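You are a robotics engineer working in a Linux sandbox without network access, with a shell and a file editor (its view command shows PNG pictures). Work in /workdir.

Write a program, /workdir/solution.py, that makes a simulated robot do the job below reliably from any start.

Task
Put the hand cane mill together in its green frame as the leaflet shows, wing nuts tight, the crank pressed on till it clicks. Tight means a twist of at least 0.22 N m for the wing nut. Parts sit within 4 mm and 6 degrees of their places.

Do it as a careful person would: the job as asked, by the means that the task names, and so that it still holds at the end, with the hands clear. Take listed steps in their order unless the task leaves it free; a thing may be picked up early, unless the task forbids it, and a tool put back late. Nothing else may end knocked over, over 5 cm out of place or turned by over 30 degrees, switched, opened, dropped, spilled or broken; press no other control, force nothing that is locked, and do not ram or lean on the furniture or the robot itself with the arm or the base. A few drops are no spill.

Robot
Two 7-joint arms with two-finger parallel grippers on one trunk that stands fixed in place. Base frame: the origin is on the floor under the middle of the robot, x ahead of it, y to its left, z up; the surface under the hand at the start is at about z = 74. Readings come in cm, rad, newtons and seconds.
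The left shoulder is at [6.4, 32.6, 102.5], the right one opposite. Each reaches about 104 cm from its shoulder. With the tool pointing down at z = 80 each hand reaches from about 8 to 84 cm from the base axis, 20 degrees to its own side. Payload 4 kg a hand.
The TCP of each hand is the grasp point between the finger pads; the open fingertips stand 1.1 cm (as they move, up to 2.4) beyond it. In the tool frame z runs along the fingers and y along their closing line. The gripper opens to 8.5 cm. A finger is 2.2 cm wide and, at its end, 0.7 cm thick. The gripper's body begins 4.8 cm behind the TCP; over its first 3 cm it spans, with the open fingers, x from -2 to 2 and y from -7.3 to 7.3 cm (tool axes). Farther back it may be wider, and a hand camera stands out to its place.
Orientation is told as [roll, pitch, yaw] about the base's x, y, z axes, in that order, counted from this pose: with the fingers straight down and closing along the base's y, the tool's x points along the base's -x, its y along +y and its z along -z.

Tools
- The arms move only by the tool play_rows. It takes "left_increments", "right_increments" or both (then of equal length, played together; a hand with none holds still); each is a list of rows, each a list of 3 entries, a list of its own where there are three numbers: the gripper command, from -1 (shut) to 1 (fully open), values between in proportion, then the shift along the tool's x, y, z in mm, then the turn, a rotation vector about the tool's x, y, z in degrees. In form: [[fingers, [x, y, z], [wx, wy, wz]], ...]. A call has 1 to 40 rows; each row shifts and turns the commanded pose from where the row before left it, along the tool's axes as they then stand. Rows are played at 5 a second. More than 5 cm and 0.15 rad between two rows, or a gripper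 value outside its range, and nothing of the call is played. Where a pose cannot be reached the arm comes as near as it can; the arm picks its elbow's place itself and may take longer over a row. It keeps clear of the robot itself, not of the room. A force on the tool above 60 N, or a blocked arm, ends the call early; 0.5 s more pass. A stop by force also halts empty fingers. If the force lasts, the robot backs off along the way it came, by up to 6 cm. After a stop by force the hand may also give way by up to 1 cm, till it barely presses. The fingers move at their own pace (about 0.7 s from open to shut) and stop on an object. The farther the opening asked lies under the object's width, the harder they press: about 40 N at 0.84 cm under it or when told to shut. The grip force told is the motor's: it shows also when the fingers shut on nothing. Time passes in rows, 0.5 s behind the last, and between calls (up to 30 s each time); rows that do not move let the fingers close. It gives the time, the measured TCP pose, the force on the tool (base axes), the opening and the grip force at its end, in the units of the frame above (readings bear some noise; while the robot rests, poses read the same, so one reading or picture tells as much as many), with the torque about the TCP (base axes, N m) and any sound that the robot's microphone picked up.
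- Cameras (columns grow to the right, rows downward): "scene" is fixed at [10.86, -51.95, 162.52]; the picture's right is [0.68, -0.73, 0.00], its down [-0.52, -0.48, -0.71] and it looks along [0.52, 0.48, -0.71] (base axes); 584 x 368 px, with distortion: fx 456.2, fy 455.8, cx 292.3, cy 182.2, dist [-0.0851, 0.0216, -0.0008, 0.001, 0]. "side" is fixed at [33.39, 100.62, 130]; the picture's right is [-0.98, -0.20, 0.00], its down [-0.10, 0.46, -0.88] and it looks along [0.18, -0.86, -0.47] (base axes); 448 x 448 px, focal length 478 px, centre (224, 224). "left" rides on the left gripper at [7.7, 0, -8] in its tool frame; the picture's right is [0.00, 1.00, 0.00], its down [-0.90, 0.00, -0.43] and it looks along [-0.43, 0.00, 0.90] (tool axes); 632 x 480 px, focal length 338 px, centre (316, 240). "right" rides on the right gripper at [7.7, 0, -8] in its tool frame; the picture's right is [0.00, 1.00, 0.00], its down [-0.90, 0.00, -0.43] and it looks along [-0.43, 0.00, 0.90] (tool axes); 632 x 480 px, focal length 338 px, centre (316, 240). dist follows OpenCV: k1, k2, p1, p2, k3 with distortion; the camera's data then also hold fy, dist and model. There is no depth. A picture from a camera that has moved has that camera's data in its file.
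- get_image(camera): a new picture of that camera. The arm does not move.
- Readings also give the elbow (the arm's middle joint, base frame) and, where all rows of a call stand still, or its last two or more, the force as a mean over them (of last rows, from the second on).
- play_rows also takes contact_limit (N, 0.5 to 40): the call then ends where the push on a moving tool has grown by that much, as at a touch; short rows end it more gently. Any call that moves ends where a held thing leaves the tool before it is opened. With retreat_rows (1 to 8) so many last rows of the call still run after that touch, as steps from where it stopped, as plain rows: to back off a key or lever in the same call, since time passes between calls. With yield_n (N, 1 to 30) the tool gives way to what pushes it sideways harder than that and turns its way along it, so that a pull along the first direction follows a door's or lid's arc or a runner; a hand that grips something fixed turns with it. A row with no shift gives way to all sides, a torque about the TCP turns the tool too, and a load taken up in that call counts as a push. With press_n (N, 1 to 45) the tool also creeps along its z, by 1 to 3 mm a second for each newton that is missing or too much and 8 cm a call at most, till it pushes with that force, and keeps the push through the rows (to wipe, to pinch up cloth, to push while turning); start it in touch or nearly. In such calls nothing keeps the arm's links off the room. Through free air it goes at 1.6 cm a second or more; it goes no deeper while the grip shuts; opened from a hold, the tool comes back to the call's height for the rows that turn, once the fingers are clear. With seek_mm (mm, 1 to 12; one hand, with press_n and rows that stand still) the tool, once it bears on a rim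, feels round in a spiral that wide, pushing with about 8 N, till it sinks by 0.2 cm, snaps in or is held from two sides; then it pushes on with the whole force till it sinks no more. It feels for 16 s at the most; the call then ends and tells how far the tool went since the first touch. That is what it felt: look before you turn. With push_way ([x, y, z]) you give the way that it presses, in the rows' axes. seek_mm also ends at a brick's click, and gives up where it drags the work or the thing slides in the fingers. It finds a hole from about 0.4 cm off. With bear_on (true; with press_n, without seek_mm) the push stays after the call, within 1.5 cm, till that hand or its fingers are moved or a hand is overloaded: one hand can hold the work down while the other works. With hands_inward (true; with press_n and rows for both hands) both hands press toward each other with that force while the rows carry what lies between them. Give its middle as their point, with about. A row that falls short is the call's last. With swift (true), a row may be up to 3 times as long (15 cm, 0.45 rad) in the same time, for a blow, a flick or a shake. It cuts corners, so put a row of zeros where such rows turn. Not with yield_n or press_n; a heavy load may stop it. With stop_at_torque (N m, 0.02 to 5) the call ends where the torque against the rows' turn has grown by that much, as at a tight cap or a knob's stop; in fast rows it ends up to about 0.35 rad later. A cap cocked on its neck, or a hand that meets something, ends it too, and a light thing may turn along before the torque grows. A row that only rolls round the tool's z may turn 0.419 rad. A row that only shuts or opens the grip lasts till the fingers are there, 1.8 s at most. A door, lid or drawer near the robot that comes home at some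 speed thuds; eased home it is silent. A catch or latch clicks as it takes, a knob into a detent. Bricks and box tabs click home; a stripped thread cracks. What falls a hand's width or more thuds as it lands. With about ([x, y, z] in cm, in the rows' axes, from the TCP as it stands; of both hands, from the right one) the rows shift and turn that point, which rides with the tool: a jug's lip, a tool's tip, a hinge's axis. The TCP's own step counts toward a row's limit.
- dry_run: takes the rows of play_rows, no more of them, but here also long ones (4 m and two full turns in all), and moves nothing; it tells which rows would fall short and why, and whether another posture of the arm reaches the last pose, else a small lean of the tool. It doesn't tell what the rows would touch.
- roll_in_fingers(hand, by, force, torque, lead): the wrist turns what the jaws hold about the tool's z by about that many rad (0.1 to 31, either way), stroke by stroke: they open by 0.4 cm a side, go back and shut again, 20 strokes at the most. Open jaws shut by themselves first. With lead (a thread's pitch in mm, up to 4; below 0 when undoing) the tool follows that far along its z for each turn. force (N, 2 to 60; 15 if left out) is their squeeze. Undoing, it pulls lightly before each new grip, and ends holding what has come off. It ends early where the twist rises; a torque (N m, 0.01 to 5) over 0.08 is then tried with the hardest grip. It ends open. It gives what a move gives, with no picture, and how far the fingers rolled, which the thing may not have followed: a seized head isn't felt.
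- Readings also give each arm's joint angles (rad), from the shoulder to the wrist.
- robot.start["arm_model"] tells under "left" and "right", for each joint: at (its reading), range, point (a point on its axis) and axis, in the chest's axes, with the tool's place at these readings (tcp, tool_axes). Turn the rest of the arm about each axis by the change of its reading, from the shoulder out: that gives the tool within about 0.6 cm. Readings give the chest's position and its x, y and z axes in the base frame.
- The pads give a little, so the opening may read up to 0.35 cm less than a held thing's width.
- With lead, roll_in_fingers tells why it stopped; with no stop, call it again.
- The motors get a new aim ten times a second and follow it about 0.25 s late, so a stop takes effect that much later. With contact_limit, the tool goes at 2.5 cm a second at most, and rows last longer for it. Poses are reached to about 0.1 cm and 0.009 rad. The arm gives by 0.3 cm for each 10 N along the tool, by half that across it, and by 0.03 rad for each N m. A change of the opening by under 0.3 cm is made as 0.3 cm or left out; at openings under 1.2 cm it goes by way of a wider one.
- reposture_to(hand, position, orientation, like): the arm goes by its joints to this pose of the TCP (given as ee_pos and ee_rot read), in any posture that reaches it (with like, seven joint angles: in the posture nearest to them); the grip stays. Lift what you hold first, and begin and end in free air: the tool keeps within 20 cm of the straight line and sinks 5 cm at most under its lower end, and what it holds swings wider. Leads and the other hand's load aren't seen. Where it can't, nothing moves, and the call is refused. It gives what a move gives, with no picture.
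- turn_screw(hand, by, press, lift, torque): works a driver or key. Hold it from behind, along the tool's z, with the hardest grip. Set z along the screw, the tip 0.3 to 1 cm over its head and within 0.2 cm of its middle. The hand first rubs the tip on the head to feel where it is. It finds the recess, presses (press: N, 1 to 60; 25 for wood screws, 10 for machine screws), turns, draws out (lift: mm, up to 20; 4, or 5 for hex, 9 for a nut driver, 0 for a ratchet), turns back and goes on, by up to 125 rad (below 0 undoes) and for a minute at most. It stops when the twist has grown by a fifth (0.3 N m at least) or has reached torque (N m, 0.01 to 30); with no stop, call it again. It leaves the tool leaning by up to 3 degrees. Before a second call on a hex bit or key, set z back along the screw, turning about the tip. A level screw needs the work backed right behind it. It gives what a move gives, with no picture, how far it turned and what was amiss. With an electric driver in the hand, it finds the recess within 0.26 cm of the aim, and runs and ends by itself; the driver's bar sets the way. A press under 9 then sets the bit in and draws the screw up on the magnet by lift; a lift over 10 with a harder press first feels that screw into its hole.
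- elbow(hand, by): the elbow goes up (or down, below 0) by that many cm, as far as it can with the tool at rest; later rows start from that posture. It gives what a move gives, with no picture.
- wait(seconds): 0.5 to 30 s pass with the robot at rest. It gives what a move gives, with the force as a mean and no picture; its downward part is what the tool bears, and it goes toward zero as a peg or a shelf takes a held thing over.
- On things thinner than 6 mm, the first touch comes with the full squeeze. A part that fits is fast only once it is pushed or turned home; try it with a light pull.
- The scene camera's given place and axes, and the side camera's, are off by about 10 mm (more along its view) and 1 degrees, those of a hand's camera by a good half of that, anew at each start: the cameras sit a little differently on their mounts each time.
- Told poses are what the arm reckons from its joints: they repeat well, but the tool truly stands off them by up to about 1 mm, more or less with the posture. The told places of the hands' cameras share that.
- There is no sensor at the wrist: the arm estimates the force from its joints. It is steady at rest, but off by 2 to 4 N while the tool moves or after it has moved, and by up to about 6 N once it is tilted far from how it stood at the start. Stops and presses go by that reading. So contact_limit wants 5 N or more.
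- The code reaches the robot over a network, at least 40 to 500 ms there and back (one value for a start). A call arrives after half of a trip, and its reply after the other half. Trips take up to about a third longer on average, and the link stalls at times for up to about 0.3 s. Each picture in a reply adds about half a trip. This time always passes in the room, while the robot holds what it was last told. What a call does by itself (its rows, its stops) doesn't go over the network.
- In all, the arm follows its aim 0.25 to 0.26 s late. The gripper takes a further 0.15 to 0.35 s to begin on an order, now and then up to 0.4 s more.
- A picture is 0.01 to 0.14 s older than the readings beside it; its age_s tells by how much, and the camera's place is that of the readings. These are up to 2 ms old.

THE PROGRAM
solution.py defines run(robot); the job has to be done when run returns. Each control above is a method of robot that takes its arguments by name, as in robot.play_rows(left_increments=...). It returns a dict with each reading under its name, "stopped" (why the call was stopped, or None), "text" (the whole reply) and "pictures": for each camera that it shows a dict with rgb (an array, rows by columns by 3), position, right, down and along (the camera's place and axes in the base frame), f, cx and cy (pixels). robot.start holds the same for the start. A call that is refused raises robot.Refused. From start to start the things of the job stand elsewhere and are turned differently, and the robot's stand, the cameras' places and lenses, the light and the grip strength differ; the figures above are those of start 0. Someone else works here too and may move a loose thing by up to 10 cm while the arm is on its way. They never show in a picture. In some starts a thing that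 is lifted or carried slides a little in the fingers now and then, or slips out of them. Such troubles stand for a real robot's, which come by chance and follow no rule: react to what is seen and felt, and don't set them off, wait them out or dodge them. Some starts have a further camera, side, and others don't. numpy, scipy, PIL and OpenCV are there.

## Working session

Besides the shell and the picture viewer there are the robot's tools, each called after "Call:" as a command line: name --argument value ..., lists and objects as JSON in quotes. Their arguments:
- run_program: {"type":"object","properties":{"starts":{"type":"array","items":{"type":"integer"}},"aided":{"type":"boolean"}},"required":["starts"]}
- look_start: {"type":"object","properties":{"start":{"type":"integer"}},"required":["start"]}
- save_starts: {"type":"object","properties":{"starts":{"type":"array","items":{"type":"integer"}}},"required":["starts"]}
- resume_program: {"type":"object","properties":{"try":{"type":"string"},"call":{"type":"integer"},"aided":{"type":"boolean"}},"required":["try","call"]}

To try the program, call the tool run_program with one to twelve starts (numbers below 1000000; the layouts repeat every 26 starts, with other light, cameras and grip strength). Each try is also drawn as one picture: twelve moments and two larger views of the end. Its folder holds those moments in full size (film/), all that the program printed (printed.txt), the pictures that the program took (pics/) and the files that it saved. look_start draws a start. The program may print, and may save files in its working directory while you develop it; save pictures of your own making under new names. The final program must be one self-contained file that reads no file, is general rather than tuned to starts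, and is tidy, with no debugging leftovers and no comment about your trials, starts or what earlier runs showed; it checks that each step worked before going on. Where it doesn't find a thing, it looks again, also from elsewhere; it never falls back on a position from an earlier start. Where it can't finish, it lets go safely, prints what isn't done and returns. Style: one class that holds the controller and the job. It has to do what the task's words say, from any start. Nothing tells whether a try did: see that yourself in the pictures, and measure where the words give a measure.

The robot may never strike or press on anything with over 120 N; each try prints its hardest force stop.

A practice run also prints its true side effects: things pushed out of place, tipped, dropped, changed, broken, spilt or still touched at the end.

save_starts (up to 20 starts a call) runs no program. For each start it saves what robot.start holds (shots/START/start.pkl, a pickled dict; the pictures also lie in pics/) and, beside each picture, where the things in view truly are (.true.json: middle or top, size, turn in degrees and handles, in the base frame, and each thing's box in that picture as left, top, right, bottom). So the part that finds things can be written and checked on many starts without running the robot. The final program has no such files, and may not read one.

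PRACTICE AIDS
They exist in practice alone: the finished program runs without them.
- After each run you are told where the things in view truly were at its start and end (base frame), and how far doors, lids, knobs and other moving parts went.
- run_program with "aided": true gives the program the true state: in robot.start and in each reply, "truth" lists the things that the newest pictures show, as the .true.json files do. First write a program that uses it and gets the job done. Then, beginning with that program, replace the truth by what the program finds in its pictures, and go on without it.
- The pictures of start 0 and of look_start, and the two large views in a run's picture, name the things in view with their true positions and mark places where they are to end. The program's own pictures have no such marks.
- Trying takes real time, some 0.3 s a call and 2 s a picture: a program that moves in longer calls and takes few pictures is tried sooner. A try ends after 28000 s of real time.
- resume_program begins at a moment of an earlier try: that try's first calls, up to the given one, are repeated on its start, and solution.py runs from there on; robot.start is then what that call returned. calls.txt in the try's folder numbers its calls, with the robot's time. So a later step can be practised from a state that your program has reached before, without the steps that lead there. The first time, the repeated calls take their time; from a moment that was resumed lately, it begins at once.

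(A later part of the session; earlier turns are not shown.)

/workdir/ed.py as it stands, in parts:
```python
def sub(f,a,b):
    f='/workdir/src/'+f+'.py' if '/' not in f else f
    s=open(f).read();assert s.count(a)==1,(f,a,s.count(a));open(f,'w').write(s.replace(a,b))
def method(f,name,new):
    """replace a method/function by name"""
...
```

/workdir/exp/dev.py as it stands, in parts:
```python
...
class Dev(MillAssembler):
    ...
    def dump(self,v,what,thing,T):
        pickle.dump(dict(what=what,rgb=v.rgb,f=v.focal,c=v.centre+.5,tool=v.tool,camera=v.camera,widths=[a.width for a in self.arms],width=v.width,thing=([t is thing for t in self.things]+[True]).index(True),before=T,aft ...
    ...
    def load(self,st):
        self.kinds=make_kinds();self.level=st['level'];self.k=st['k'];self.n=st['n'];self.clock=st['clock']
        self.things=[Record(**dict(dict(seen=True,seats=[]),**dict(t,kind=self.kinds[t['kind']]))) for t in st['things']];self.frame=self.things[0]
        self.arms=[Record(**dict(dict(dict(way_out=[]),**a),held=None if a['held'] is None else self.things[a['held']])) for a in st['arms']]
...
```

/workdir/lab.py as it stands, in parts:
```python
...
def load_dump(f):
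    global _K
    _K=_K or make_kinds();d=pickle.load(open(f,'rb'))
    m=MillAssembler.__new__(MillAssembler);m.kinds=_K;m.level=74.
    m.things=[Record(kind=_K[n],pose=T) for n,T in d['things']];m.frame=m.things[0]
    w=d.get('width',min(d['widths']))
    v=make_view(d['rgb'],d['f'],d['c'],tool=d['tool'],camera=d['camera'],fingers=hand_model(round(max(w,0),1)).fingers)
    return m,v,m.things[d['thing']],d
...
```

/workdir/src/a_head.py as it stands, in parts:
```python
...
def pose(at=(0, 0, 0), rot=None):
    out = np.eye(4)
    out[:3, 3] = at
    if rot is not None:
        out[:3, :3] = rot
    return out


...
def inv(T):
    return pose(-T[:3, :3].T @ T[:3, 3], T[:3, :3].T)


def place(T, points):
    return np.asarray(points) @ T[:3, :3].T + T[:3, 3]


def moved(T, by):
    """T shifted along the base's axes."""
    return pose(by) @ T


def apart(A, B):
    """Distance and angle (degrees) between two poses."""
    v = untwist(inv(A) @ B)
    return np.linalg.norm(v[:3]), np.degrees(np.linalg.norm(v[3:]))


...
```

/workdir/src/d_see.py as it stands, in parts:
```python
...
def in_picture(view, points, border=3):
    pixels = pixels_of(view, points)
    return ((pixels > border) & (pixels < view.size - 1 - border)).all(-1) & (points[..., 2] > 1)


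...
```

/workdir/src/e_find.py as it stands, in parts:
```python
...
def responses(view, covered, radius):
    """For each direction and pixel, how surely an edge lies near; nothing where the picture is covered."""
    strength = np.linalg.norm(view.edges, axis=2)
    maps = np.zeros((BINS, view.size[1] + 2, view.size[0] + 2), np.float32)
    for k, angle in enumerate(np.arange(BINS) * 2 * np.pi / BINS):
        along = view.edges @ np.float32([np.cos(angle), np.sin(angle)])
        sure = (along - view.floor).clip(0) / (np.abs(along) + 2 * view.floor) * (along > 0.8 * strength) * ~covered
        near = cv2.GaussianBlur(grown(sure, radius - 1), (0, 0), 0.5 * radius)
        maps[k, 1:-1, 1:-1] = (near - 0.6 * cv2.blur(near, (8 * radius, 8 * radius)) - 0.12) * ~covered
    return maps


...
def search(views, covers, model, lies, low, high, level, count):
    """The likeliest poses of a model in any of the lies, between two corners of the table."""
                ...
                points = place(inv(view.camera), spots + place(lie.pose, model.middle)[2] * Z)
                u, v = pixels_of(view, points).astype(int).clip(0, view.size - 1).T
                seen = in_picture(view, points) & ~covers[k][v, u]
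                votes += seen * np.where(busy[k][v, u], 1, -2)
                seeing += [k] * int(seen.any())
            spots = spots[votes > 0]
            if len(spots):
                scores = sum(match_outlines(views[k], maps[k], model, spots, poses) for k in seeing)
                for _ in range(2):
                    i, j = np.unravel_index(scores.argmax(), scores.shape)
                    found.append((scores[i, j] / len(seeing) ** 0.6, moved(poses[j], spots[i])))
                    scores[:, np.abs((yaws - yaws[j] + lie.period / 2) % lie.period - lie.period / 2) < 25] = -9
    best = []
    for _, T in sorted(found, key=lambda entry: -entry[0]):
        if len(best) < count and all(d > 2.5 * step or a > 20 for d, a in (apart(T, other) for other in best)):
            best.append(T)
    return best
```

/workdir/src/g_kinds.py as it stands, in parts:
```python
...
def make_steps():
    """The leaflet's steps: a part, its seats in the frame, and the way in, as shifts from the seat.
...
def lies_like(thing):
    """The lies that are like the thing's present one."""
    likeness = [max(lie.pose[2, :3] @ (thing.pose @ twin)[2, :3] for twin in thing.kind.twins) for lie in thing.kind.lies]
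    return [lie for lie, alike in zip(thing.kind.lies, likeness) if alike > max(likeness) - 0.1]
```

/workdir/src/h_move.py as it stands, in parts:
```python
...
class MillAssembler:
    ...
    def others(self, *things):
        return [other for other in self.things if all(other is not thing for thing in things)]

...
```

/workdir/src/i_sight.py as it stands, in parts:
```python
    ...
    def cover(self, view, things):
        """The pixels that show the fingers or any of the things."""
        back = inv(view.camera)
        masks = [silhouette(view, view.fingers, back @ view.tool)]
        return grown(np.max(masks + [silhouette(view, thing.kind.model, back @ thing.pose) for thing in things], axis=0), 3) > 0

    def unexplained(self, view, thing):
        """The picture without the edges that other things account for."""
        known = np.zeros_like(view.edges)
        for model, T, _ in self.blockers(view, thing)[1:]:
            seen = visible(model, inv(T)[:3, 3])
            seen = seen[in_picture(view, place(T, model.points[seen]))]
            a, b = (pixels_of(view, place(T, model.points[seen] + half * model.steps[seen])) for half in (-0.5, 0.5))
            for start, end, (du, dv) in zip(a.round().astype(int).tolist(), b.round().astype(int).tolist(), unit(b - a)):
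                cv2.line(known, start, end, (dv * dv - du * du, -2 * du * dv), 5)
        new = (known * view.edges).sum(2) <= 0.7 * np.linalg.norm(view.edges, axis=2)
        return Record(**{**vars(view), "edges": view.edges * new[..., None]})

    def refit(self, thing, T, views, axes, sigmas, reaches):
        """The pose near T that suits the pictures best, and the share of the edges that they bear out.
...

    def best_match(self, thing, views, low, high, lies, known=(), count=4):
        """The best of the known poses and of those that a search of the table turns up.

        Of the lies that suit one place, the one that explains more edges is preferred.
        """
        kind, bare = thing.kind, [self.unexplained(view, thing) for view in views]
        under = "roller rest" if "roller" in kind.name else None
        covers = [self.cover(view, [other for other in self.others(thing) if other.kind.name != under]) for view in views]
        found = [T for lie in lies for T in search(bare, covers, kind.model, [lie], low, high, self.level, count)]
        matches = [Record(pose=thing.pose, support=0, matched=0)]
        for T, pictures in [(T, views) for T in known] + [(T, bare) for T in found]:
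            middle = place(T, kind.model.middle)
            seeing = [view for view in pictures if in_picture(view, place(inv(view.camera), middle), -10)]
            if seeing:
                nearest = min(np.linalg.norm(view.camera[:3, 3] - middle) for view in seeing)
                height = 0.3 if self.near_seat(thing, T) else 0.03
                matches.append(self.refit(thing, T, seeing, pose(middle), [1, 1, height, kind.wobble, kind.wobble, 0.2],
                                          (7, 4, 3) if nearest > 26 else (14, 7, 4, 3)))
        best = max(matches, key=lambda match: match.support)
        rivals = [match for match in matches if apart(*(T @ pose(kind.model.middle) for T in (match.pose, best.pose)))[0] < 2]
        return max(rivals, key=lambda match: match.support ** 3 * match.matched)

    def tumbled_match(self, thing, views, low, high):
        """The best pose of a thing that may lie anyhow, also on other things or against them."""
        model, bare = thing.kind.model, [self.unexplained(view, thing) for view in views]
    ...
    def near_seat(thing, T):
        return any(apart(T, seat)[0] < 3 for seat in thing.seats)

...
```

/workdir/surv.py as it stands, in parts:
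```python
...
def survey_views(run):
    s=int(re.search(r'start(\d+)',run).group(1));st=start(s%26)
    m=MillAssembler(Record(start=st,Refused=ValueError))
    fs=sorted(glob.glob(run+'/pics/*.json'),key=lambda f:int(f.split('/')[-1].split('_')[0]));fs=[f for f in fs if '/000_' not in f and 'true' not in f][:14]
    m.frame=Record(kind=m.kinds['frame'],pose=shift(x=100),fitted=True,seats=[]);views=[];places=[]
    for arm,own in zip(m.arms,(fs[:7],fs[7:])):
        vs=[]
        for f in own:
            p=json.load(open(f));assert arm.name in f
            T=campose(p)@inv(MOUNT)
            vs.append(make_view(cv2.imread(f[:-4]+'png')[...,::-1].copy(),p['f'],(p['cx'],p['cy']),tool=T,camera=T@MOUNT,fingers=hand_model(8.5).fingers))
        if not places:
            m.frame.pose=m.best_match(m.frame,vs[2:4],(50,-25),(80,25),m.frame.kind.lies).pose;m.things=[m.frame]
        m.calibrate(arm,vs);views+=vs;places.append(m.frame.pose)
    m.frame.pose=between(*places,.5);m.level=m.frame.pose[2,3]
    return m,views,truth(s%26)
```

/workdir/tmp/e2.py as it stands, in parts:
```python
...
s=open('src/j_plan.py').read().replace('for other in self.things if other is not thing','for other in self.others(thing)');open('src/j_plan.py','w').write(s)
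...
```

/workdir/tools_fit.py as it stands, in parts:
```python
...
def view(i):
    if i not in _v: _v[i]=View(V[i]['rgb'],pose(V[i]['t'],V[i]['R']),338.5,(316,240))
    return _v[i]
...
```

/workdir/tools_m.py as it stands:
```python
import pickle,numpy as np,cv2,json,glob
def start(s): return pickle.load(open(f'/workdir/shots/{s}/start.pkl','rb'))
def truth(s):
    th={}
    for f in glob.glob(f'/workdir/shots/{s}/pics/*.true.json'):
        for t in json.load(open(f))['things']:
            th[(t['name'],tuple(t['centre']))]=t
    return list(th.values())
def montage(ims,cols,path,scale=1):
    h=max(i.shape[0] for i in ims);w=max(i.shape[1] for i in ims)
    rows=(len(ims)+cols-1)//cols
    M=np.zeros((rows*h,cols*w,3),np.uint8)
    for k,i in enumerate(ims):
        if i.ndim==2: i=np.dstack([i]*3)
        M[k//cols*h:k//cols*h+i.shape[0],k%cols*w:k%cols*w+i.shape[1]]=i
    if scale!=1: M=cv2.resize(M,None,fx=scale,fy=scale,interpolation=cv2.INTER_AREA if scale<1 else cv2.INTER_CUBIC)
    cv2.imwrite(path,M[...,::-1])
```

```bash
cd /workdir; cp -r src old/src_034; cat ed.py; cat > tmp/e.py <<'E'
from ed import *
sub('e_find','''                for _ in range(2):
                    i, j = np.unravel_index(scores.argmax(), scores.shape)
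                    found.append((scores[i, j] / len(seeing) ** 0.6, moved(poses[j], spots[i])))
                    scores[:, np.abs((yaws - yaws[j] + lie.period / 2) % lie.period - lie.period / 2) < 25] = -9
''','''                for _ in range(3):
                    i, j = np.unravel_index(scores.argmax(), scores.shape)
                    found.append((scores[i, j] / len(seeing) ** 0.6, moved(poses[j], spots[i])))
                    alike = np.abs((yaws - yaws[j] + lie.period / 2) % lie.period - lie.period / 2) < 25
                    scores[np.ix_(np.linalg.norm(spots - spots[i], axis=1) < 4.5 * step, alike)] = -9
''')
sub('i_sight','''        """The picture without the edges that other things account for."""
''','''        """The picture without the edges that other things account for, and without dense texture."""
''')
sub('i_sight','''        new = (known * view.edges).sum(2) <= 0.7 * np.linalg.norm(view.edges, axis=2)
''','''        strength = np.linalg.norm(view.edges, axis=2)
        texture = cv2.medianBlur(np.uint8((1000 * strength).clip(0, 255)), 21) / 1000
        new = ((known * view.edges).sum(2) <= 0.7 * strength) & (strength > 2 * texture)
''')
method('i_sight','best_match','''    def best_match(self, thing, views, low, high, lies, known=(), count=4):
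        """The best of the known poses and of those that a search of the table turns up.

        It has to show edges of its own. Of the lies that suit one place, the one that explains more edges is preferred.
        """
        kind, bare = thing.kind, [self.unexplained(view, thing) for view in views]
        under = "roller rest" if "roller" in kind.name else None
        covers = [self.cover(view, [other for other in self.others(thing) if other.kind.name != under]) for view in views]
        found = [T for lie in lies for T in search(bare, covers, kind.model, [lie], low, high, self.level, count)]
        matches = [Record(pose=thing.pose, support=0, matched=0)]
        for T in [*known, *found]:
            middle = place(T, kind.model.middle)
            seeing = [k for k, view in enumerate(views) if in_picture(view, place(inv(view.camera), middle), -10)]
            if seeing:
                nearest = min(np.linalg.norm(views[k].camera[:3, 3] - middle) for k in seeing)
                sigmas = [1, 1, 0.3 if self.near_seat(thing, T) else 0.03, kind.wobble, kind.wobble, 0.2]
                own = self.refit(thing, T, [bare[k] for k in seeing], pose(middle), sigmas, (14, 7, 4)[int(nearest > 26):])
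                if own.support > 0.25:
                    matches.append(self.refit(thing, own.pose, [views[k] for k in seeing], pose(middle), sigmas, (3,)))
                    matches[-1].own = own.support
        best = max(matches, key=lambda match: match.support)
        rivals = [match for match in matches if apart(*(T @ pose(kind.model.middle) for T in (match.pose, best.pose)))[0] < 2]
        return max(rivals, key=lambda match: match.support ** 3 * match.matched)
''')
E
python tmp/e.py 2>&1 || python -c "exec(open('tmp/e.py').read())"
cat > tmp/p1.py <<'E'
from lab import *
import sys,re
fs=sorted(glob.glob('runs/03[1-4]_*/v*_place.pkl'))[int(sys.argv[1])::2]
out=[]
for f in fs:
    m,v,th,d=load_dump(f);m.level=d['level'];th.pose=d['before'];th.seats=[m.frame.pose@s@tw for st in make_steps() if st.name==th.kind.name for s in st.seats for tw in th.kind.twins]
    middle=place(th.pose,th.kind.model.middle)[:2];known=[th.pose,*th.seats*m.near_seat(th,th.pose)]
    r=m.best_match(th,[v],middle-2.5,middle+2.5,lies_like(th),known,3)
    was=not np.allclose(d['before'],d['after']);e=min(apart(r.pose@tw,d['after']) for tw in th.kind.twins)
    out.append((f,th.kind.name,was,r.support,getattr(r,'own',0),*e))
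pickle.dump(out,open('tmp/p1_%s.pkl'%sys.argv[1],'wb'))
E
export OMP_NUM_THREADS=1; time (python -c "exec(open('tmp/p1.py').read())" 0 & python -c "exec(open('tmp/p1.py').read())" 1; wait)
python -c "
import pickle,numpy as np
O=sum((pickle.load(open('tmp/p1_%d.pkl'%k,'rb')) for k in (0,1)),[]);print(len(O))
for n in sorted({o[1] for o in O}):
    A=np.array([o[3:] for o in O if o[1]==n and o[2]]);print(n,len(A),'sup',np.percentile(A[:,0],[0,5,50]).round(2),'own',np.percentile(A[:,1],[0,5,50]).round(2),'d',np.percentile(A[:,2],[50,95,100]).round(2),np.percentile(A[:,3],[50,95,100]).round(1))
for o in O:
    if o[2]!=(o[3]>.45) or o[2] and (o[5]>.15 or o[6]>4): print(o[0][5:],o[1],o[2],np.round(o[3:],2))
"
```

```text
def sub(f,a,b):
    f='/workdir/src/'+f+'.py' if '/' not in f else f
    s=open(f).read();assert s.count(a)==1,(f,a,s.count(a));open(f,'w').write(s.replace(a,b))
def method(f,name,new):
    """replace a method/function by name"""
    import re
    f='/workdir/src/'+f+'.py' if '/' not in f else f
    s=open(f).read();m=re.search(r'^( *)def '+name+r'\(',s,re.M);assert m,name
    ind=m.group(1);rest=s[m.end():];e=re.search(r'\n+(?= {0,%d}[^ \n])'%len(ind),rest)
    end=m.end()+(e.start() if e else len(rest.rstrip('\n')))
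    open(f,'w').write(s[:m.start()]+new.strip('\n')+s[end:])
468
crank 17 sup [0.   0.63 0.83] own [0.   0.57 0.77] d [0.01 0.86 4.12] [0.  0.3 0.6]
feed chute 18 sup [0.74 0.75 0.86] own [0.65 0.68 0.8 ] d [0.01 0.02 0.03] [0.1 0.2 0.2]
gear guard 36 sup [0.78 0.79 0.85] own [0.7  0.74 0.83] d [0.01 0.05 0.11] [0.1 0.2 0.5]
juice pan 30 sup [0.72 0.73 0.77] own [0.6  0.66 0.71] d [0.02 0.07 0.21] [  0.2 180.  180. ]
long roller 24 sup [0.59 0.63 0.76] own [0.36 0.43 0.59] d [0.01 0.02 0.05] [15. 30. 30.]
pulp strainer 35 sup [0.7  0.76 0.86] own [0.58 0.59 0.77] d [0.01 0.05 0.07] [1.0e-01 1.8e+02 1.8e+02]
short block 54 sup [0.62 0.68 0.75] own [0.6  0.64 0.72] d [0.   0.03 0.07] [1.0e-01 1.8e+02 1.8e+02]
short roller 28 sup [0.61 0.64 0.74] own [0.43 0.47 0.56] d [0.01 0.06 0.07] [15. 30. 30.]
tall block 68 sup [0.54 0.71 0.79] own [0.52 0.57 0.76] d [0.01 4.68 4.68] [1.0e-01 1.8e+02 1.8e+02]
top bridge 26 sup [0.77 0.8  0.86] own [0.65 0.69 0.83] d [0.01 0.07 0.08] [1.0e-01 1.8e+02 1.8e+02]
wing nut 108 sup [0.51 0.57 0.65] own [0.33 0.46 0.59] d [0.   0.04 0.07] [  0.3 180.  180. ]
031_start11/v0048_place.pkl juice pan True [0.72 0.68 0.21 0.24]
031_start11/v0194_place.pkl long roller True [7.3e-01 5.6e-01 1.0e-02 3.0e+01]
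031_start11/v0218_place.pkl short block True [6.8000e-01 6.4000e-01 6.0000e-02 1.7992e+02]
031_start11/v0333_place.pkl wing nut True [  0.59   0.55   0.   179.98]
031_start11/v0471_place.pkl wing nut True [  0.6    0.55   0.   179.85]
031_start16/v0048_place.pkl juice pan True [7.9000e-01 6.7000e-01 4.0000e-02 1.7998e+02]
031_start16/v0097_place.pkl short roller True [ 0.72  0.61  0.04 30.  ]
031_start16/v0185_place.pkl short block True [  0.74   0.71   0.   179.99]
031_start16/v0275_place.pkl top bridge True [  0.89   0.88   0.   180.  ]
031_start16/v0300_place.pkl wing nut True [  0.65   0.58   0.   179.93]
031_start16/v0323_place.pkl wing nut True [  0.64   0.6    0.   179.89]
031_start16/v0363_place.pkl wing nut True [  0.64   0.58   0.   179.92]
031_start2/v0048_place.pkl juice pan True [7.400e-01 7.200e-01 1.000e-02 1.799e+02]
031_start2/v0096_place.pkl short roller True [ 0.76  0.54  0.   30.  ]
031_start2/v0201_place.pkl long roller True [ 0.68  0.54  0.05 15.01]
031_start2/v0251_place.pkl short block True [  0.74   0.74   0.   180.  ]
031_start2/v0350_place.pkl wing nut True [7.1000e-01 5.9000e-01 5.0000e-02 1.7996e+02]
031_start2/v0371_place.pkl wing nut True [  0.64   0.59   0.   179.91]
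031_start23/v0091_place.pkl pulp strainer True [8.6e-01 6.7e-01 1.0e-02 1.8e+02]
031_start23/v0114_place.pkl short roller True [7.6e-01 5.6e-01 2.0e-02 3.0e+01]
031_start23/v0266_place.pkl long roller True [ 0.8   0.57  0.   15.  ]
031_start23/v0313_place.pkl short block True [  0.73   0.66   0.   179.99]
031_start23/v0338_place.pkl short block True [  0.79   0.75   0.   179.99]
031_start5/v0129_place.pkl short roller True [7.1e-01 5.1e-01 1.0e-02 1.5e+01]
031_start5/v0202_place.pkl long roller True [6.9e-01 5.4e-01 1.0e-02 1.5e+01]
031_start5/v0229_place.pkl short block True [  0.78   0.75   0.   179.99]
031_start8/v0114_place.pkl short roller True [ 0.74  0.64  0.   15.  ]
033_start23/v0045_place.pkl wing nut True [6.7000e-01 6.3000e-01 1.0000e-02 1.7993e+02]
033_start5/v0103_place.pkl wing nut True [6.0e-01 5.7e-01 1.0e-02 1.8e+02]
033_start8/v0046_place.pkl wing nut True [  0.7    0.65   0.   179.99]
033_start8/v0090_place.pkl wing nut True [  0.68   0.61   0.   179.96]
034_start28/v0096_place.pkl pulp strainer True [8.7000e-01 7.5000e-01 1.0000e-02 1.7998e+02]
034_start28/v0128_place.pkl short roller True [ 0.75  0.52  0.03 15.  ]
034_start31/v0095_place.pkl short roller True [ 0.73  0.57  0.   15.  ]
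034_start31/v0120_place.pkl tall block True [7.2000e-01 7.2000e-01 8.0000e-02 1.7999e+02]
034_start31/v0206_place.pkl tall block True [7.6000e-01 6.8000e-01 6.0000e-02 1.7995e+02]
034_start31/v0231_place.pkl long roller True [5.900e-01 3.600e-01 2.000e-02 3.001e+01]
034_start31/v0279_place.pkl short block True [  0.68   0.65   0.   179.91]
034_start31/v0349_place.pkl wing nut True [5.8000e-01 4.8000e-01 4.0000e-02 1.7994e+02]
034_start31/v0555_place.pkl wing nut True [  0.57   0.52   0.   179.77]
034_start33/v0130_place.pkl short roller True [ 0.76  0.57  0.   15.  ]
034_start33/v0155_place.pkl short roller True [6.200e-01 5.500e-01 1.000e-02 2.999e+01]
034_start33/v0180_place.pkl tall block True [  0.81   0.76   0.   179.99]
034_start33/v0205_place.pkl tall block True [  0.75   0.7    4.68 179.98]
034_start33/v0300_place.pkl long roller True [7.900e-01 6.500e-01 1.000e-02 1.498e+01]
034_start33/v0489_place.pkl wing nut True [  0.72   0.6    0.   179.97]
034_start33/v0509_place.pkl wing nut True [  0.68   0.63   0.   179.98]
034_start33/v0678_place.pkl wing nut True [  0.68   0.64   0.   179.98]
034_start36/v0104_place.pkl short roller True [ 0.73  0.61  0.06 29.99]
034_start36/v0156_place.pkl tall block True [  0.75   0.71   0.   179.96]
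034_start36/v0202_place.pkl tall block True [  0.69   0.57   4.68 179.98]
034_start36/v0207_place.pkl tall block True [  0.73   0.55   4.68 179.99]
034_start36/v0231_place.pkl long roller True [ 0.63  0.43  0.   15.  ]
034_start36/v0310_place.pkl short block True [7.6000e-01 7.1000e-01 2.0000e-02 1.7997e+02]
034_start42/v0099_place.pkl pulp strainer True [  0.9    0.84   0.   179.99]
034_start42/v0132_place.pkl short roller True [ 0.77  0.62  0.   30.  ]
034_start42/v0180_place.pkl tall block True [  0.8    0.77   0.   179.98]
034_start42/v0201_place.pkl long roller True [ 0.77  0.61  0.   15.  ]
034_start42/v0360_place.pkl top bridge True [8.6000e-01 8.4000e-01 1.0000e-02 1.7997e+02]
034_start42/v0412_place.pkl wing nut True [  0.65   0.57   0.   179.98]
034_start42/v0432_place.pkl wing nut True [  0.71   0.7    0.   179.95]
034_start42/v0456_place.pkl wing nut True [  0.64   0.62   0.   179.99]
034_start42/v0555_place.pkl wing nut True [  0.66   0.57   0.   179.98]
034_start42/v0599_place.pkl wing nut True [7.0000e-01 6.0000e-01 4.0000e-02 1.7997e+02]
034_start49/v0100_place.pkl pulp strainer False [0.51 0.44 3.13 0.67]
034_start49/v0115_place.pkl pulp strainer True [  0.86   0.79   0.   180.  ]
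034_start49/v0159_place.pkl short roller True [ 0.74  0.59  0.05 15.03]
034_start49/v0257_place.pkl long roller True [ 0.78  0.58  0.   15.  ]
034_start49/v0378_place.pkl top bridge True [  0.87   0.86   0.   180.  ]
034_start49/v0449_place.pkl wing nut True [  0.62   0.58   0.   179.89]
034_start49/v0554_place.pkl wing nut True [  0.77   0.76   0.   179.75]
034_start49/v0580_place.pkl wing nut True [  0.68   0.63   0.   179.98]
031_start11/v0086_place.pkl pulp strainer True [  0.7    0.6    0.   179.99]
031_start11/v0131_place.pkl short roller True [ 0.66  0.48  0.02 15.  ]
031_start11/v0175_place.pkl tall block True [7.7000e-01 7.7000e-01 1.0000e-02 1.7987e+02]
031_start11/v0196_place.pkl long roller True [7.2e-01 6.3e-01 1.0e-02 3.0e+01]
031_start11/v0220_place.pkl short block True [  0.74   0.71   0.   179.95]
031_start11/v0315_place.pkl wing nut True [  0.64   0.59   0.   179.98]
031_start11/v0473_place.pkl wing nut True [  0.69   0.64   0.   179.97]
031_start16/v0072_place.pkl pulp strainer True [  0.86   0.78   0.   179.99]
031_start16/v0099_place.pkl short roller True [ 0.74  0.65  0.   30.  ]
031_start16/v0166_place.pkl long roller True [7.7e-01 6.6e-01 1.0e-02 3.0e+01]
031_start16/v0212_place.pkl short block True [  0.79   0.77   0.   179.99]
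031_start16/v0277_place.pkl top bridge True [  0.87   0.87   0.   179.94]
031_start16/v0302_place.pkl wing nut True [6.400e-01 6.000e-01 1.000e-02 1.799e+02]
031_start16/v0313_place.pkl wing nut True [  0.57   0.53   0.   179.86]
031_start16/v0325_place.pkl wing nut True [ 0.63  0.6   0.03 21.5 ]
031_start2/v0050_place.pkl juice pan True [7.2000e-01 6.7000e-01 6.0000e-02 1.7974e+02]
031_start2/v0074_place.pkl pulp strainer True [  0.84   0.75   0.   179.99]
031_start2/v0203_place.pkl long roller True [ 0.68  0.54  0.   15.  ]
031_start2/v0228_place.pkl short block True [  0.79   0.77   0.   180.  ]
031_start2/v0253_place.pkl short block True [  0.78   0.77   0.   180.  ]
031_start2/v0373_place.pkl wing nut True [  0.65   0.61   0.   179.84]
031_start2/v0477_place.pkl wing nut True [  0.65   0.61   0.   179.96]
031_start2/v1562_place.pkl crank True [0.   0.   4.12 0.57]
031_start23/v0048_place.pkl juice pan True [7.6000e-01 7.2000e-01 2.0000e-02 1.7995e+02]
031_start23/v0070_place.pkl pulp strainer True [8.3000e-01 7.1000e-01 1.0000e-02 1.7998e+02]
031_start23/v0220_place.pkl tall block True [8.1000e-01 8.0000e-01 3.0000e-02 1.7985e+02]
031_start23/v0243_place.pkl tall block True [8.3000e-01 8.2000e-01 9.0000e-02 1.7965e+02]
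031_start23/v0268_place.pkl long roller True [ 0.8   0.62  0.   15.01]
031_start23/v0291_place.pkl short block True [7.6000e-01 7.2000e-01 3.0000e-02 1.7997e+02]
031_start23/v0336_place.pkl short block True [  0.73   0.69   0.   179.98]
031_start5/v0097_place.pkl pulp strainer True [8.5000e-01 7.4000e-01 2.0000e-02 1.7999e+02]
031_start5/v0127_place.pkl short roller True [7.300e-01 5.300e-01 1.000e-02 2.999e+01]
031_start8/v0049_place.pkl juice pan True [  0.77   0.69   0.   179.99]
031_start8/v0081_place.pkl pulp strainer True [9.0000e-01 8.0000e-01 7.0000e-02 1.7996e+02]
031_start8/v0112_place.pkl short roller True [ 0.81  0.7   0.   15.  ]
031_start8/v0156_place.pkl tall block True [8.1000e-01 7.9000e-01 1.0000e-02 1.7998e+02]
031_start8/v0181_place.pkl long roller True [ 0.66  0.58  0.   30.01]
031_start8/v0186_place.pkl long roller True [7.9e-01 7.2e-01 1.0e-02 1.5e+01]
031_start8/v0211_place.pkl short block True [  0.75   0.74   0.   180.  ]
031_start8/v0348_place.pkl wing nut True [  0.74   0.72   0.   179.98]
031_start8/v0451_place.pkl wing nut True [  0.63   0.48   0.   179.99]
031_start8/v0472_place.pkl wing nut True [  0.69   0.64   0.   179.89]
033_start23/v0074_place.pkl wing nut True [5.5e-01 4.1e-01 1.0e-02 1.8e+02]
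033_start5/v0078_place.pkl wing nut True [  0.71   0.7    0.   179.99]
033_start5/v0105_place.pkl wing nut True [5.8000e-01 5.4000e-01 1.0000e-02 1.7995e+02]
033_start8/v0048_place.pkl wing nut True [  0.72   0.68   0.   179.98]
034_start28/v0076_place.pkl juice pan True [7.5000e-01 6.8000e-01 1.0000e-02 1.7991e+02]
034_start28/v0130_place.pkl short roller True [ 0.7   0.54  0.03 30.  ]
034_start31/v0097_place.pkl short roller True [7.100e-01 5.700e-01 1.000e-02 1.499e+01]
034_start31/v0233_place.pkl long roller True [6.3e-01 4.5e-01 1.0e-02 1.5e+01]
034_start31/v0258_place.pkl short block True [  0.79   0.77   0.   179.99]
034_start31/v0402_place.pkl wing nut True [  0.72   0.69   0.   179.98]
034_start31/v0535_place.pkl wing nut True [  0.65   0.58   0.   179.98]
034_start31/v0557_place.pkl wing nut True [  0.61   0.54   0.   179.98]
034_start33/v0050_place.pkl juice pan True [7.7000e-01 7.2000e-01 1.0000e-02 1.7995e+02]
034_start33/v0182_place.pkl tall block True [8.5000e-01 8.3000e-01 1.0000e-02 1.7999e+02]
034_start33/v0225_place.pkl tall block True [  0.81   0.8    0.   180.  ]
034_start33/v0303_place.pkl long roller True [8.0e-01 6.9e-01 1.0e-02 3.0e+01]
034_start33/v0351_place.pkl short block True [  0.72   0.67   0.   179.98]
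034_start36/v0102_place.pkl short roller True [7.7e-01 5.9e-01 1.0e-02 1.5e+01]
034_start36/v0199_place.pkl tall block True [  0.74   0.6    4.67 179.95]
034_start36/v0204_place.pkl tall block True [  0.73   0.57   4.68 179.97]
034_start36/v0209_place.pkl tall block True [  0.75   0.62   0.   180.  ]
034_start36/v0260_place.pkl short block True [  0.74   0.73   0.   179.98]
034_start36/v0312_place.pkl short block True [  0.8    0.77   0.   180.  ]
034_start42/v0101_place.pkl pulp strainer True [  0.9    0.82   0.   180.  ]
034_start42/v0134_place.pkl short roller True [ 0.74  0.67  0.   15.01]
034_start42/v0224_place.pkl short block True [7.8000e-01 7.5000e-01 1.0000e-02 1.7997e+02]
034_start42/v0310_place.pkl top bridge True [  0.86   0.84   0.   179.99]
034_start49/v0048_place.pkl juice pan True [8.0000e-01 7.1000e-01 6.0000e-02 1.7998e+02]
034_start49/v0130_place.pkl pulp strainer True [7.8000e-01 6.7000e-01 2.0000e-02 1.7996e+02]
034_start49/v0161_place.pkl short roller True [ 0.75  0.56  0.07 29.97]
034_start49/v0232_place.pkl tall block True [0.54 0.52 0.47 0.08]
034_start49/v0259_place.pkl long roller True [7.5e-01 6.4e-01 1.0e-02 3.0e+01]
034_start49/v0282_place.pkl short block True [  0.76   0.69   0.   179.95]
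034_start49/v0311_place.pkl short block True [7.7000e-01 7.6000e-01 3.0000e-02 1.7999e+02]
034_start49/v0332_place.pkl short block True [  0.76   0.77   0.   179.98]
034_start49/v0556_place.pkl wing nut True [  0.77   0.76   0.   179.91]
034_start49/v0602_place.pkl wing nut True [  0.74   0.72   0.   179.99]
real	1m2.523s
user	2m0.688s
sys	0m0.643s
```

```bash
cd /workdir; awk '$1>=78 && $1<=146' runs/034_start49/log.txt | grep -v -E "drift|STATE|route" | cut -c1-165 | head -60
```

```text
80 t164   rows 5 {'contact_limit': 25} [86.33, 41.49, 78.8] F [-1.3, 4.8, -2.0] T -0.35 w 0.84 
81 t164  grip pulp strainer q0.80 L2315 d [0.15 0.01 0.03] [ 0.06  0.72 -0.13] w 0.84
81 t164 PLAN pulp strainer left held w0.8 cost8.1 legs2 lean30@-13 cam-14 -> lean30@-60 cam-60 [74.   48.   73.98] cpu0.5
83 t168   rows 9 {} [68.46, 49.53, 78.83] F [-1.6, 3.0, -1.4] T -0.04 w 0.0 stopped in row 9 (left hand): the held thing left the tool; the commanded pose is now the
84 t169   wait None
85 t172   rows 11 {'contact_limit': 20} [68.42, 49.55, 83.9] F [-2.9, 3.6, -1.7] T 0.01 w 0.0 
85 t172 FIND pulp strainer
95 t187  find pulp strainer 3 q0.78 [75.89 47.64 75.25] [0.   0.01 1.  ] []
95 t187 PLAN pulp strainer left  w0.1 cost3.8 legs1 lean0@-146 cam35 -> lean0@-138 cam90 [62.75 10.01 77.05] cpu0.4
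98 t192  place pulp strainer True q0.89 L1880 [75.86 47.64 75.26] d [0.01 0.02 0.02] [-0.12  0.11  0.17]
99 t194   rows 10 {'contact_limit': 7} [72.6, 52.55, 81.76] F [-2.4, 0.0, 1.9] T -0.02 w 1.29 
100 t194  place pulp strainer False q0.08 L2192 [75.86 47.64 75.26] d [0. 0. 0.] [0. 0. 0.]
100 t194 FIND pulp strainer
110 t208  find pulp strainer 3 q0.59 [76.93 42.59 75.33] [-0. -0.  1.] []
110 t208  tumbled q0.80 [76.3  42.15 75.33] [-0.    0.02  1.  ] cpu15
110 t208 PLAN pulp strainer left  w0.1 cost3.6 legs1 lean1@-137 cam35 -> lean0@-138 cam90 [62.75 10.01 77.05] cpu0.4
113 t228  place pulp strainer True q0.88 L1878 [76.27 42.14 75.28] d [ 0.01  0.02 -0.05] [-0.51 -0.05  0.19]
114 t231   rows 11 {'contact_limit': 7} [73.03, 47.09, 81.77] F [0.2, 0.1, 0.6] T 0.1 w 1.33 
115 t231  place pulp strainer True q0.85 L2191 [76.29 42.14 75.27] d [-0.02 -0.02 -0.01] [-0.21  0.03  0.09]
116 t234   rows 8 {'contact_limit': 7} [72.92, 46.97, 78.32] F [0.2, 1.4, 1.2] T -0.07 w 1.33 
117 t235   rows 3 {'contact_limit': 7} [72.93, 46.98, 77.86] F [-0.5, 0.3, 1.1] T 0.14 w 1.33 
119 t238   rows 5 {'contact_limit': 25} [72.93, 47.02, 79.82] F [0.3, 0.2, 1.0] T -0.09 w 0.0 stopped in row 5 (left hand): the held thing left the tool; the command
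121 t240 TROUBLE the part doesn't come up ['File "solution.py", line 1615, in fit', 'ile "solution.py", line 1750, in advance', 'ile "solution.py", line 1564, in adv
122 t242   wait None
122 t242 PLAN pulp strainer left  w0.1 cost3.6 legs1 lean1@-103 cam35 -> lean0@-138 cam90 [62.75 10.01 77.05] cpu0.4
125 t244  place pulp strainer True q0.88 L1728 [76.19 42.28 75.31] d [ 0.24  0.   -2.03] [-0.62 -0.45  0.05]
125 t244 PLAN pulp strainer left  w0.1 cost3.7 legs1 lean0@41 cam-145 -> lean0@-138 cam-90 [62.75 10.01 77.05] cpu0.3
128 t252  place pulp strainer True q0.82 L1926 [76.23 42.31 75.31] d [ 0.01 -0.05  0.  ] [ 0.2   0.02 -0.15]
129 t255   rows 10 {'contact_limit': 7} [72.85, 47.23, 81.87] F [-0.5, 0.6, 0.4] T 0.06 w 1.29 
130 t255  place pulp strainer True q0.79 L2255 [76.27 42.3  75.33] d [-0.04 -0.03  0.02] [0.06 0.05 0.11]
131 t257   rows 8 {'contact_limit': 7} [72.89, 47.13, 78.48] F [0.3, 1.5, 1.6] T -0.09 w 1.29 
132 t259   rows 4 {'contact_limit': 7} [72.8, 47.13, 77.79] F [-1.1, 0.8, 0.6] T -0.01 w 1.29 
134 t261   rows 4 {'contact_limit': 25} [72.79, 47.13, 79.93] F [-0.8, 0.1, 0.0] T -0.15 w 0.19 
135 t261  grip pulp strainer q0.77 L1796 d [-0.07 -0.    0.  ] [-0.14  0.41 -0.24] w 0.19
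135 t261 PLAN pulp strainer left held w0.1 cost3.2 legs1 lean1@-169 cam-144 -> lean0@-138 cam-90 [62.75 10.01 77.05] cpu0.2
138 t268  grip pulp strainer q0.69 L1844 d [0.11 0.02 0.14] [0.83 5.05 1.54] w 0.19
138 t268  off seat [-9.15 -0.49  9.74] [-4.83 -0.96 -1.91]
139 t272   rows 16 {'contact_limit': 8} [49.47, 9.88, 83.45] F [0.2, 0.5, 2.3] T -0.03 w 0.19 
140 t274   rows 15 {'contact_limit': 8} [52.64, 9.8, 83.25] F [0.6, 1.5, 0.6] T -0.01 w 0.19 stopped in row 9 (left hand): the force on the tool changed by as much a
140 t274 TROUBLE the pulp strainer touched something on its way in ['File "solution.py", line 1615, in fit', 'ile "solution.py", line 1750, in advance', 'ile "soluti
141 t276   wait None
142 t281   rows 23 {'contact_limit': 20} [47.93, 9.97, 91.12] F [0.4, 1.1, -2.0] T -0.1 w 0.19 
143 t281  grip pulp strainer q0.78 L1896 d [-0.18 -0.02  0.56] [-2.33 -2.05 -1.17] w 0.19
143 t281 PLAN pulp strainer left held w0.1 cost3.6 legs1 lean5@100 cam-89 -> lean4@-114 cam90 [62.75 10.01 77.05] cpu0.2
146 t291  grip pulp strainer q0.84 L1886 d [-0. -0. -0.] [0.05 0.03 0.02] w 0.19
146 t291  off seat [-8.99 -0.01 10.07] [ 0.32 -0.19 -0.01]
```

```bash
cd /workdir; python -c "
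from tools_m import *
R='runs/034_start49/'
import os
fs=[R+f for f in ('o0095.jpg','o0100.jpg','o0110.jpg','o0115.jpg','o0230.jpg','o0232.jpg') if os.path.exists(R+f)];print(fs)
montage([cv2.imread(f)[...,::-1] for f in fs],3,'tmp/a.png',.62)"
```

```text
['runs/034_start49/o0095.jpg', 'runs/034_start49/o0100.jpg', 'runs/034_start49/o0110.jpg', 'runs/034_start49/o0115.jpg', 'runs/034_start49/o0230.jpg', 'runs/034_start49/o0232.jpg']
```

View /workdir/tmp/a.png

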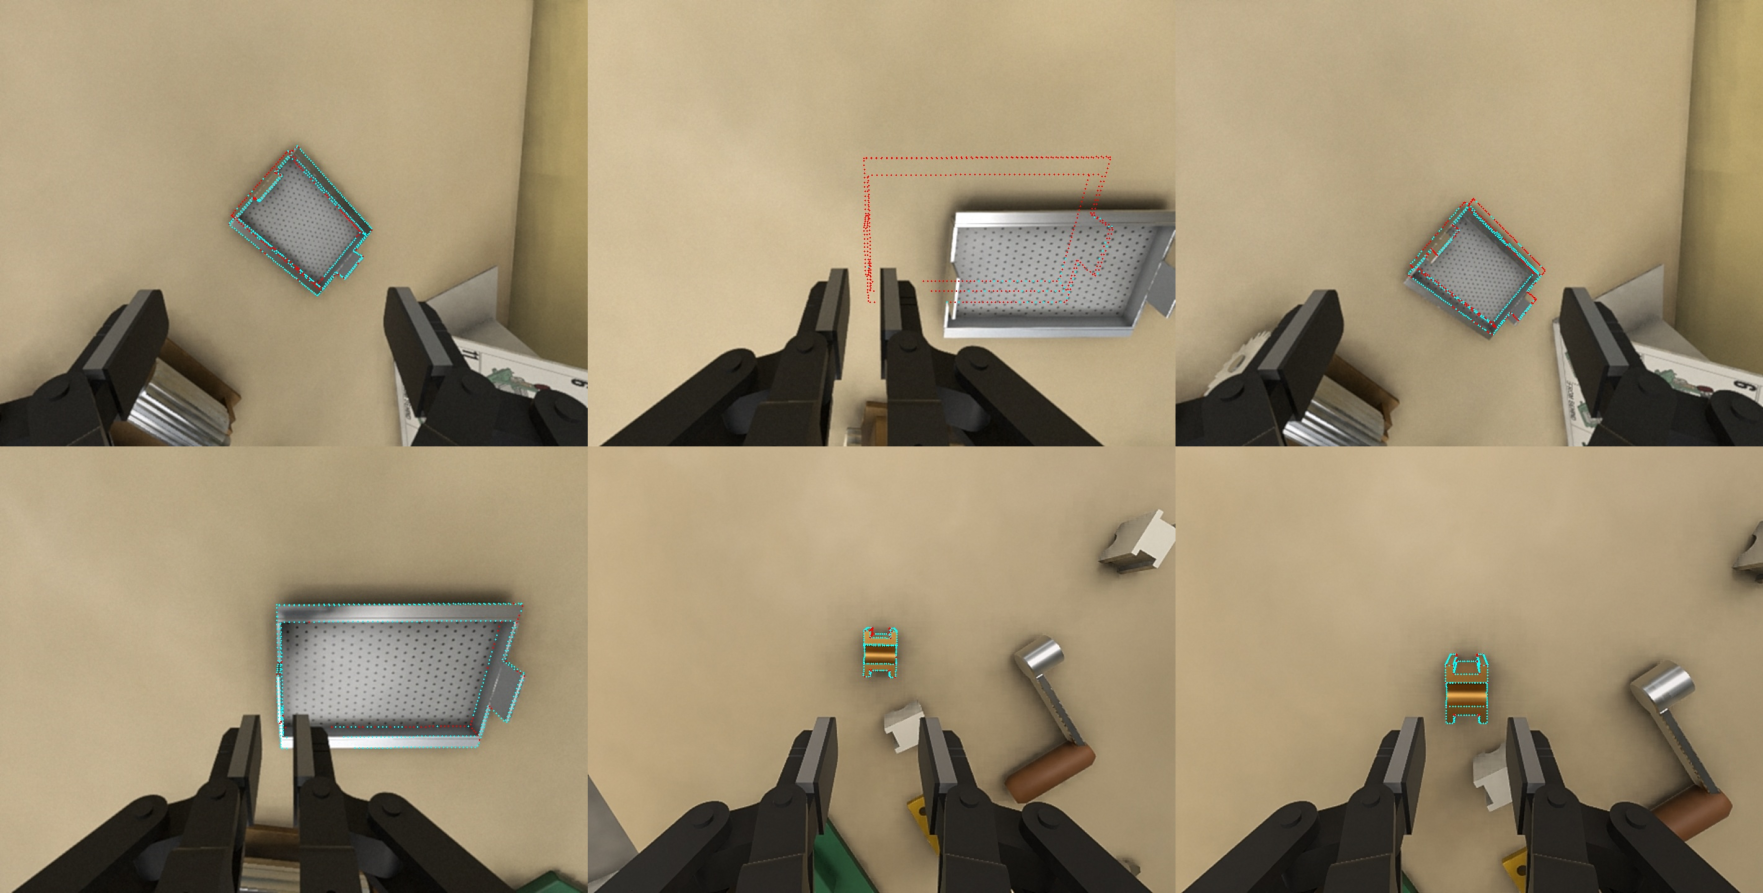

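```bash
cd /workdir; awk '$1>=737 && $1<=800' runs/034_start49/log.txt | grep -v -E "drift|STATE|route" | cut -c1-135 | sed -n 8,48p; echo; awk '$1>=306 && $1<=316' runs/034_start42/log.txt | grep -v -E "drift|STATE|route" | cut -c1-150
```

```text
747 t1269   rows 5 {'contact_limit': 25} [78.63, -28.96, 78.76] F [-0.7, 0.4, -1.0] T -0.06 w 6.0 
748 t1269  grip feed chute q0.80 L1158 d [-0.05  0.02 -0.05] [-0.06  0.06 -0.04] w 6.0
748 t1269 PLAN feed chute right held w5.9 cost3.1 legs1 lean15@-62 cam118 -> lean15@-0 cam-180 [58.18 10.02 83.89] cpu0.2
751 t1276  grip feed chute q0.72 L1159 d [-0.  0. -0.] [ 0.   -0.01 -0.  ] w 6.0
751 t1276  off seat [-3.13 -0.16  3.84] [-0.02 -0.12 -0.05]
752 t1278   rows 8 {'contact_limit': 8} [56.52, 10.0, 88.47] F [-1.6, 1.3, 0.0] T 0.23 w 6.0 
753 t1278  grip feed chute q0.63 L1158 d [-0.  0.  0.] [-0.   -0.01  0.  ] w 6.0
753 t1278  off seat [ 0.05 -0.05  1.86] [-0.04 -0.11 -0.07]
755 t1280  grip feed chute q0.63 L1158 d [-0.  0.  0.] [ 0.   -0.01  0.  ] w 6.0
755 t1280  off seat [ 0.03 -0.02  1.91] [-0.03 -0.14 -0.06]
756 t1282   rows 8 {'contact_limit': 8} [56.59, 10.1, 87.0] F [-0.9, -2.7, 5.7] T 0.26 w 6.0 
757 t1282  grip feed chute q0.64 L1162 d [-0.  0. -0.] [-0.01 -0.02 -0.  ] w 6.0
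757 t1282  off seat [0.12 0.04 0.37] [ 0.04 -0.55 -0.07]
759 t1283  grip feed chute q0.64 L1162 d [-0. -0.  0.] [-0.   -0.02  0.01] w 6.0
759 t1283  off seat [ 0.1  -0.02  1.35] [ 0.05 -0.03  0.01]
761 t1284  grip feed chute q0.63 L1162 d [-0.  0. -0.] [-0.   -0.04  0.  ] w 6.0
761 t1284  off seat [-0.12  0.07  1.99] [ 0.07  0.11 -0.  ]
763 t1286  grip feed chute q0.63 L1162 d [0.01 0.   0.01] [-0.    0.03  0.  ] w 6.0
763 t1286  off seat [0.05 0.01 1.97] [ 0.1   0.08 -0.03]
764 t1288   rows 8 {'contact_limit': 8} [56.58, 10.1, 86.94] F [0.0, 0.1, 3.0] T 0.47 w 6.0 
765 t1288  grip feed chute q0.64 L1161 d [0.   0.   0.01] [ 0.    0.04 -0.  ] w 6.0
765 t1288  off seat [0.11 0.06 0.3 ] [ 0.02 -0.74 -0.04]
767 t1289  grip feed chute q0.67 L1161 d [-0.  0. -0.] [-0.   -0.03  0.01] w 6.0
767 t1289  off seat [ 0.09 -0.02  1.37] [-0.06 -0.14 -0.03]
769 t1291  grip feed chute q0.65 L1161 d [-0.  0.  0.] [-0.   -0.01  0.  ] w 6.0
769 t1291  off seat [0.04 0.   2.07] [ 0.03 -0.12 -0.05]
771 t1293  grip feed chute q0.62 L1162 d [-0. -0. -0.] [-0.   -0.03  0.01] w 6.0
771 t1293  off seat [-0.09  0.04  1.92] [-0.01 -0.15 -0.05]
772 t1295   rows 8 {'contact_limit': 8} [56.71, 10.07, 86.94] F [-3.3, -1.0, 6.6] T -0.03 w 6.0 
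773 t1295  grip feed chute q0.65 L1157 d [ 0.01 -0.    0.01] [0.   0.04 0.  ] w 6.0
773 t1295  off seat [0.2  0.03 0.27] [ 0.03 -0.22 -0.05]
775 t1296  grip feed chute q0.64 L1157 d [ 0.   -0.    0.01] [0.01 0.04 0.01] w 6.0
775 t1296  off seat [0.2  0.05 1.46] [-0.29  0.28 -0.07]
777 t1298  grip feed chute q0.60 L1157 d [-0.  0. -0.] [-0.01 -0.03  0.01] w 6.0
777 t1298  off seat [-0.01 -0.07  1.89] [ 0.18  0.1  -0.04]
779 t1299  grip feed chute q0.64 L1156 d [0. 0. 0.] [0.   0.02 0.  ] w 6.0
779 t1299  off seat [ 0.05 -0.02  1.95] [ 0.22  0.12 -0.11]
780 t1301   rows 8 {'contact_limit': 8} [56.36, 10.07, 88.41] F [-1.8, 0.2, 1.0] T 0.16 w 6.0 stopped in row 6 (right hand): the force 
781 t1301  grip feed chute q0.62 L1165 d [0.02 0.   0.05] [0.05 0.54 0.02] w 6.0
781 t1301  off seat [-0.1   0.07  1.69] [ 0.34 -0.11  0.57]
782 t1302 TROUBLE the feed chute doesn't go in ['File "solution.py", line 1615, in fit', 'ile "solution.py", line 1750, in advance', 'i

308 t519  place top bridge True q0.87 L861 [ 68.99 -35.53  75.29] d [ 0.07 -0.06  0.05] [-0.05  0.05 -0.05]
309 t522   rows 10 {'contact_limit': 7} [69.12, -35.58, 81.78] F [-0.5, -0.2, -0.3] T -0.21 w 2.27 
310 t522  place top bridge True q0.86 L972 [ 69.01 -35.49  75.28] d [ 0.02  0.04 -0.01] [-0.09 -0.01  0.01]
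311 t525   rows 8 {'contact_limit': 7} [69.03, -35.54, 78.21] F [-0.5, -0.3, 0.6] T -0.03 w 2.27 
312 t526   rows 4 {'contact_limit': 7} [69.07, -35.52, 77.6] F [-0.3, -1.0, -0.2] T -0.1 w 2.27 
315 t530 TROUBLE the fingers missed the top bridge ['File "solution.py", line 1615, in fit', 'ile "solution.py", line 1750, in advance', 'ile "solutio
316 t531   wait None
316 t531 PLAN top bridge right  w1.0 cost2.9 legs1 lean0@-72 cam95 -> lean0@101 cam90 [63.89 -9.97 90.46] cpu0.1
```

```bash
cd /workdir; for r in runs/0{2[4-9],3}*; do [ -f $r/log.txt ] && awk -v r=$r '/  rows/{a=$0} /off seat/{o=$0} /PLAN feed chute.*held/{p=$0} /SITS feed chute/{sub(/.*-> /,"",p); sub(/.*F /,"",a); sub(/.*off seat/,"",o); s=$0; sub(/.*L[0-9]+/,"",s); print substr(r,6), substr(p,1,20), substr(a,1,18), o, s}' $r/log.txt; done; awk '$1>=782 && $1<=812' runs/034_start49/log.txt | grep -E "off seat|PLAN|SITS|rows" | cut -c1-135 | head -14;  python -c "
from tools_m import *
R='runs/034_start49/'
montage([cv2.imread(R+f)[...,::-1] for f in ('o0755.jpg','o0757.jpg')],2,'tmp/a.png',.95)"
```

```text
025_start0 lean0@-54 cam-180 [5 [0.9, 0.0, 3.6] T   [0.03 0.04 0.13] [-0.04 -0.3  -0.06]  [0.09 0.02 0.09] [ 0.   -0.2  -0.04]
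026_start3 lean15@-0 cam-0 [58. [-0.4, -1.8, 1.1]   [-0.01  0.02  0.07] [ 0.19 -0.2  -0.08]  [-0.01  0.02  0.02] [ 0.02 -0.08 -0.06]
031_start11 lean0@-1 cam-180 [58 [0.9, 1.5, 7.3] T   [0.05 0.02 0.14] [ 0.01 -0.17 -0.05]  [0.09 0.02 0.05] [-0.03  0.02 -0.02]
031_start2 lean30@-0 cam0 [58.2 [-0.2, -0.8, 1.9]   [ 0.05 -0.02  0.1 ] [-0.07 -0.44  0.18]  [ 0.05 -0.01  0.03] [-0.03 -0.13  0.11]
031_start8 lean15@-180 cam-180  [3.1, -0.2, 4.7] T  [0.05 0.02 0.1 ] [-0.31 -0.47 -0.13]  [ 0.05 -0.    0.03] [-0.18 -0.09 -0.02]
034_start31 lean15@0 cam180 [58. [-2.9, -2.4, 5.8]   [ 0.   -0.02  0.17] [ 0.33 -0.31  0.17]  [ 0.05 -0.02  0.06] [-0.06 -0.17 -0.05]
034_start33 lean2@-173 cam-180 [ [-0.6, -0.1, 5.3]   [ 0.09 -0.06  0.26] [-0.12 -0.27 -0.03]  [ 0.06 -0.05  0.05] [-0.07 -0.02  0.12]
034_start42 lean15@1 cam-180 [58 [0.0, -0.3, 3.2] T  [ 0.08 -0.04  0.16] [ 0.04 -0.22 -0.33]  [ 0.04 -0.04  0.07] [-0.11 -0.31 -0.09]
034_start49 lean15@-0 cam-180 [5 [0.2, -2.4, 3.1] T  [0.07 0.02 0.11] [-0.15 -0.42 -0.11]  [0.07 0.03 0.09] [ 0.08 -0.19  0.03]
784 t1306   rows 9 {'contact_limit': 20} [53.51, 10.09, 90.64] F [-0.4, 1.1, -2.6] T 0.1 w 6.0 
785 t1306 PLAN feed chute right held w5.9 cost6.1 legs1 lean14@0 cam-180 -> lean15@-0 cam-180 [58.18 10.02 83.89] cpu0.3
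788 t1308  off seat [-3.03 -0.05  3.96] [-0.24  0.04  0.02]
789 t1310   rows 8 {'contact_limit': 8} [56.54, 9.97, 88.62] F [-2.1, 0.4, -1.5] T 0.25 w 6.0 
790 t1310  off seat [ 0.06 -0.06  1.9 ] [0.15 0.02 0.  ]
792 t1311  off seat [ 0.04 -0.02  1.9 ] [ 0.16  0.04 -0.  ]
793 t1314   rows 8 {'contact_limit': 8} [56.49, 10.07, 86.83] F [0.2, -2.4, 3.1] T 0.19 w 6.0 
794 t1314  off seat [0.07 0.02 0.11] [-0.15 -0.42 -0.11]
797 t1317 SITS feed chute True q0.71 L1325 [0.07 0.03 0.09] [ 0.08 -0.19  0.03]
797 t1317 PLAN crank right  w2.4 cost5.1 legs1 lean15@99 cam-80 -> lean21@46 cam-86 [63.98  2.13 87.08] cpu0.8
802 t1334   rows 10 {'contact_limit': 7} [58.7, -22.42, 80.81] F [-2.1, -0.7, 0.9] T 0.08 w 3.65 
804 t1336   rows 7 {'contact_limit': 7} [58.52, -21.61, 77.51] F [-1.6, -0.1, 2.6] T 0.2 w 3.65 
805 t1338   rows 4 {'contact_limit': 7} [58.59, -21.47, 76.93] F [-0.9, 0.2, 1.2] T 0.09 w 3.65 
806 t1340   rows 11 {'contact_limit': 5} [58.67, -21.39, 76.5] F [-1.2, -0.1, 1.5] T 0.08 w 3.65 stopped in row 8 (right hand): the for
```

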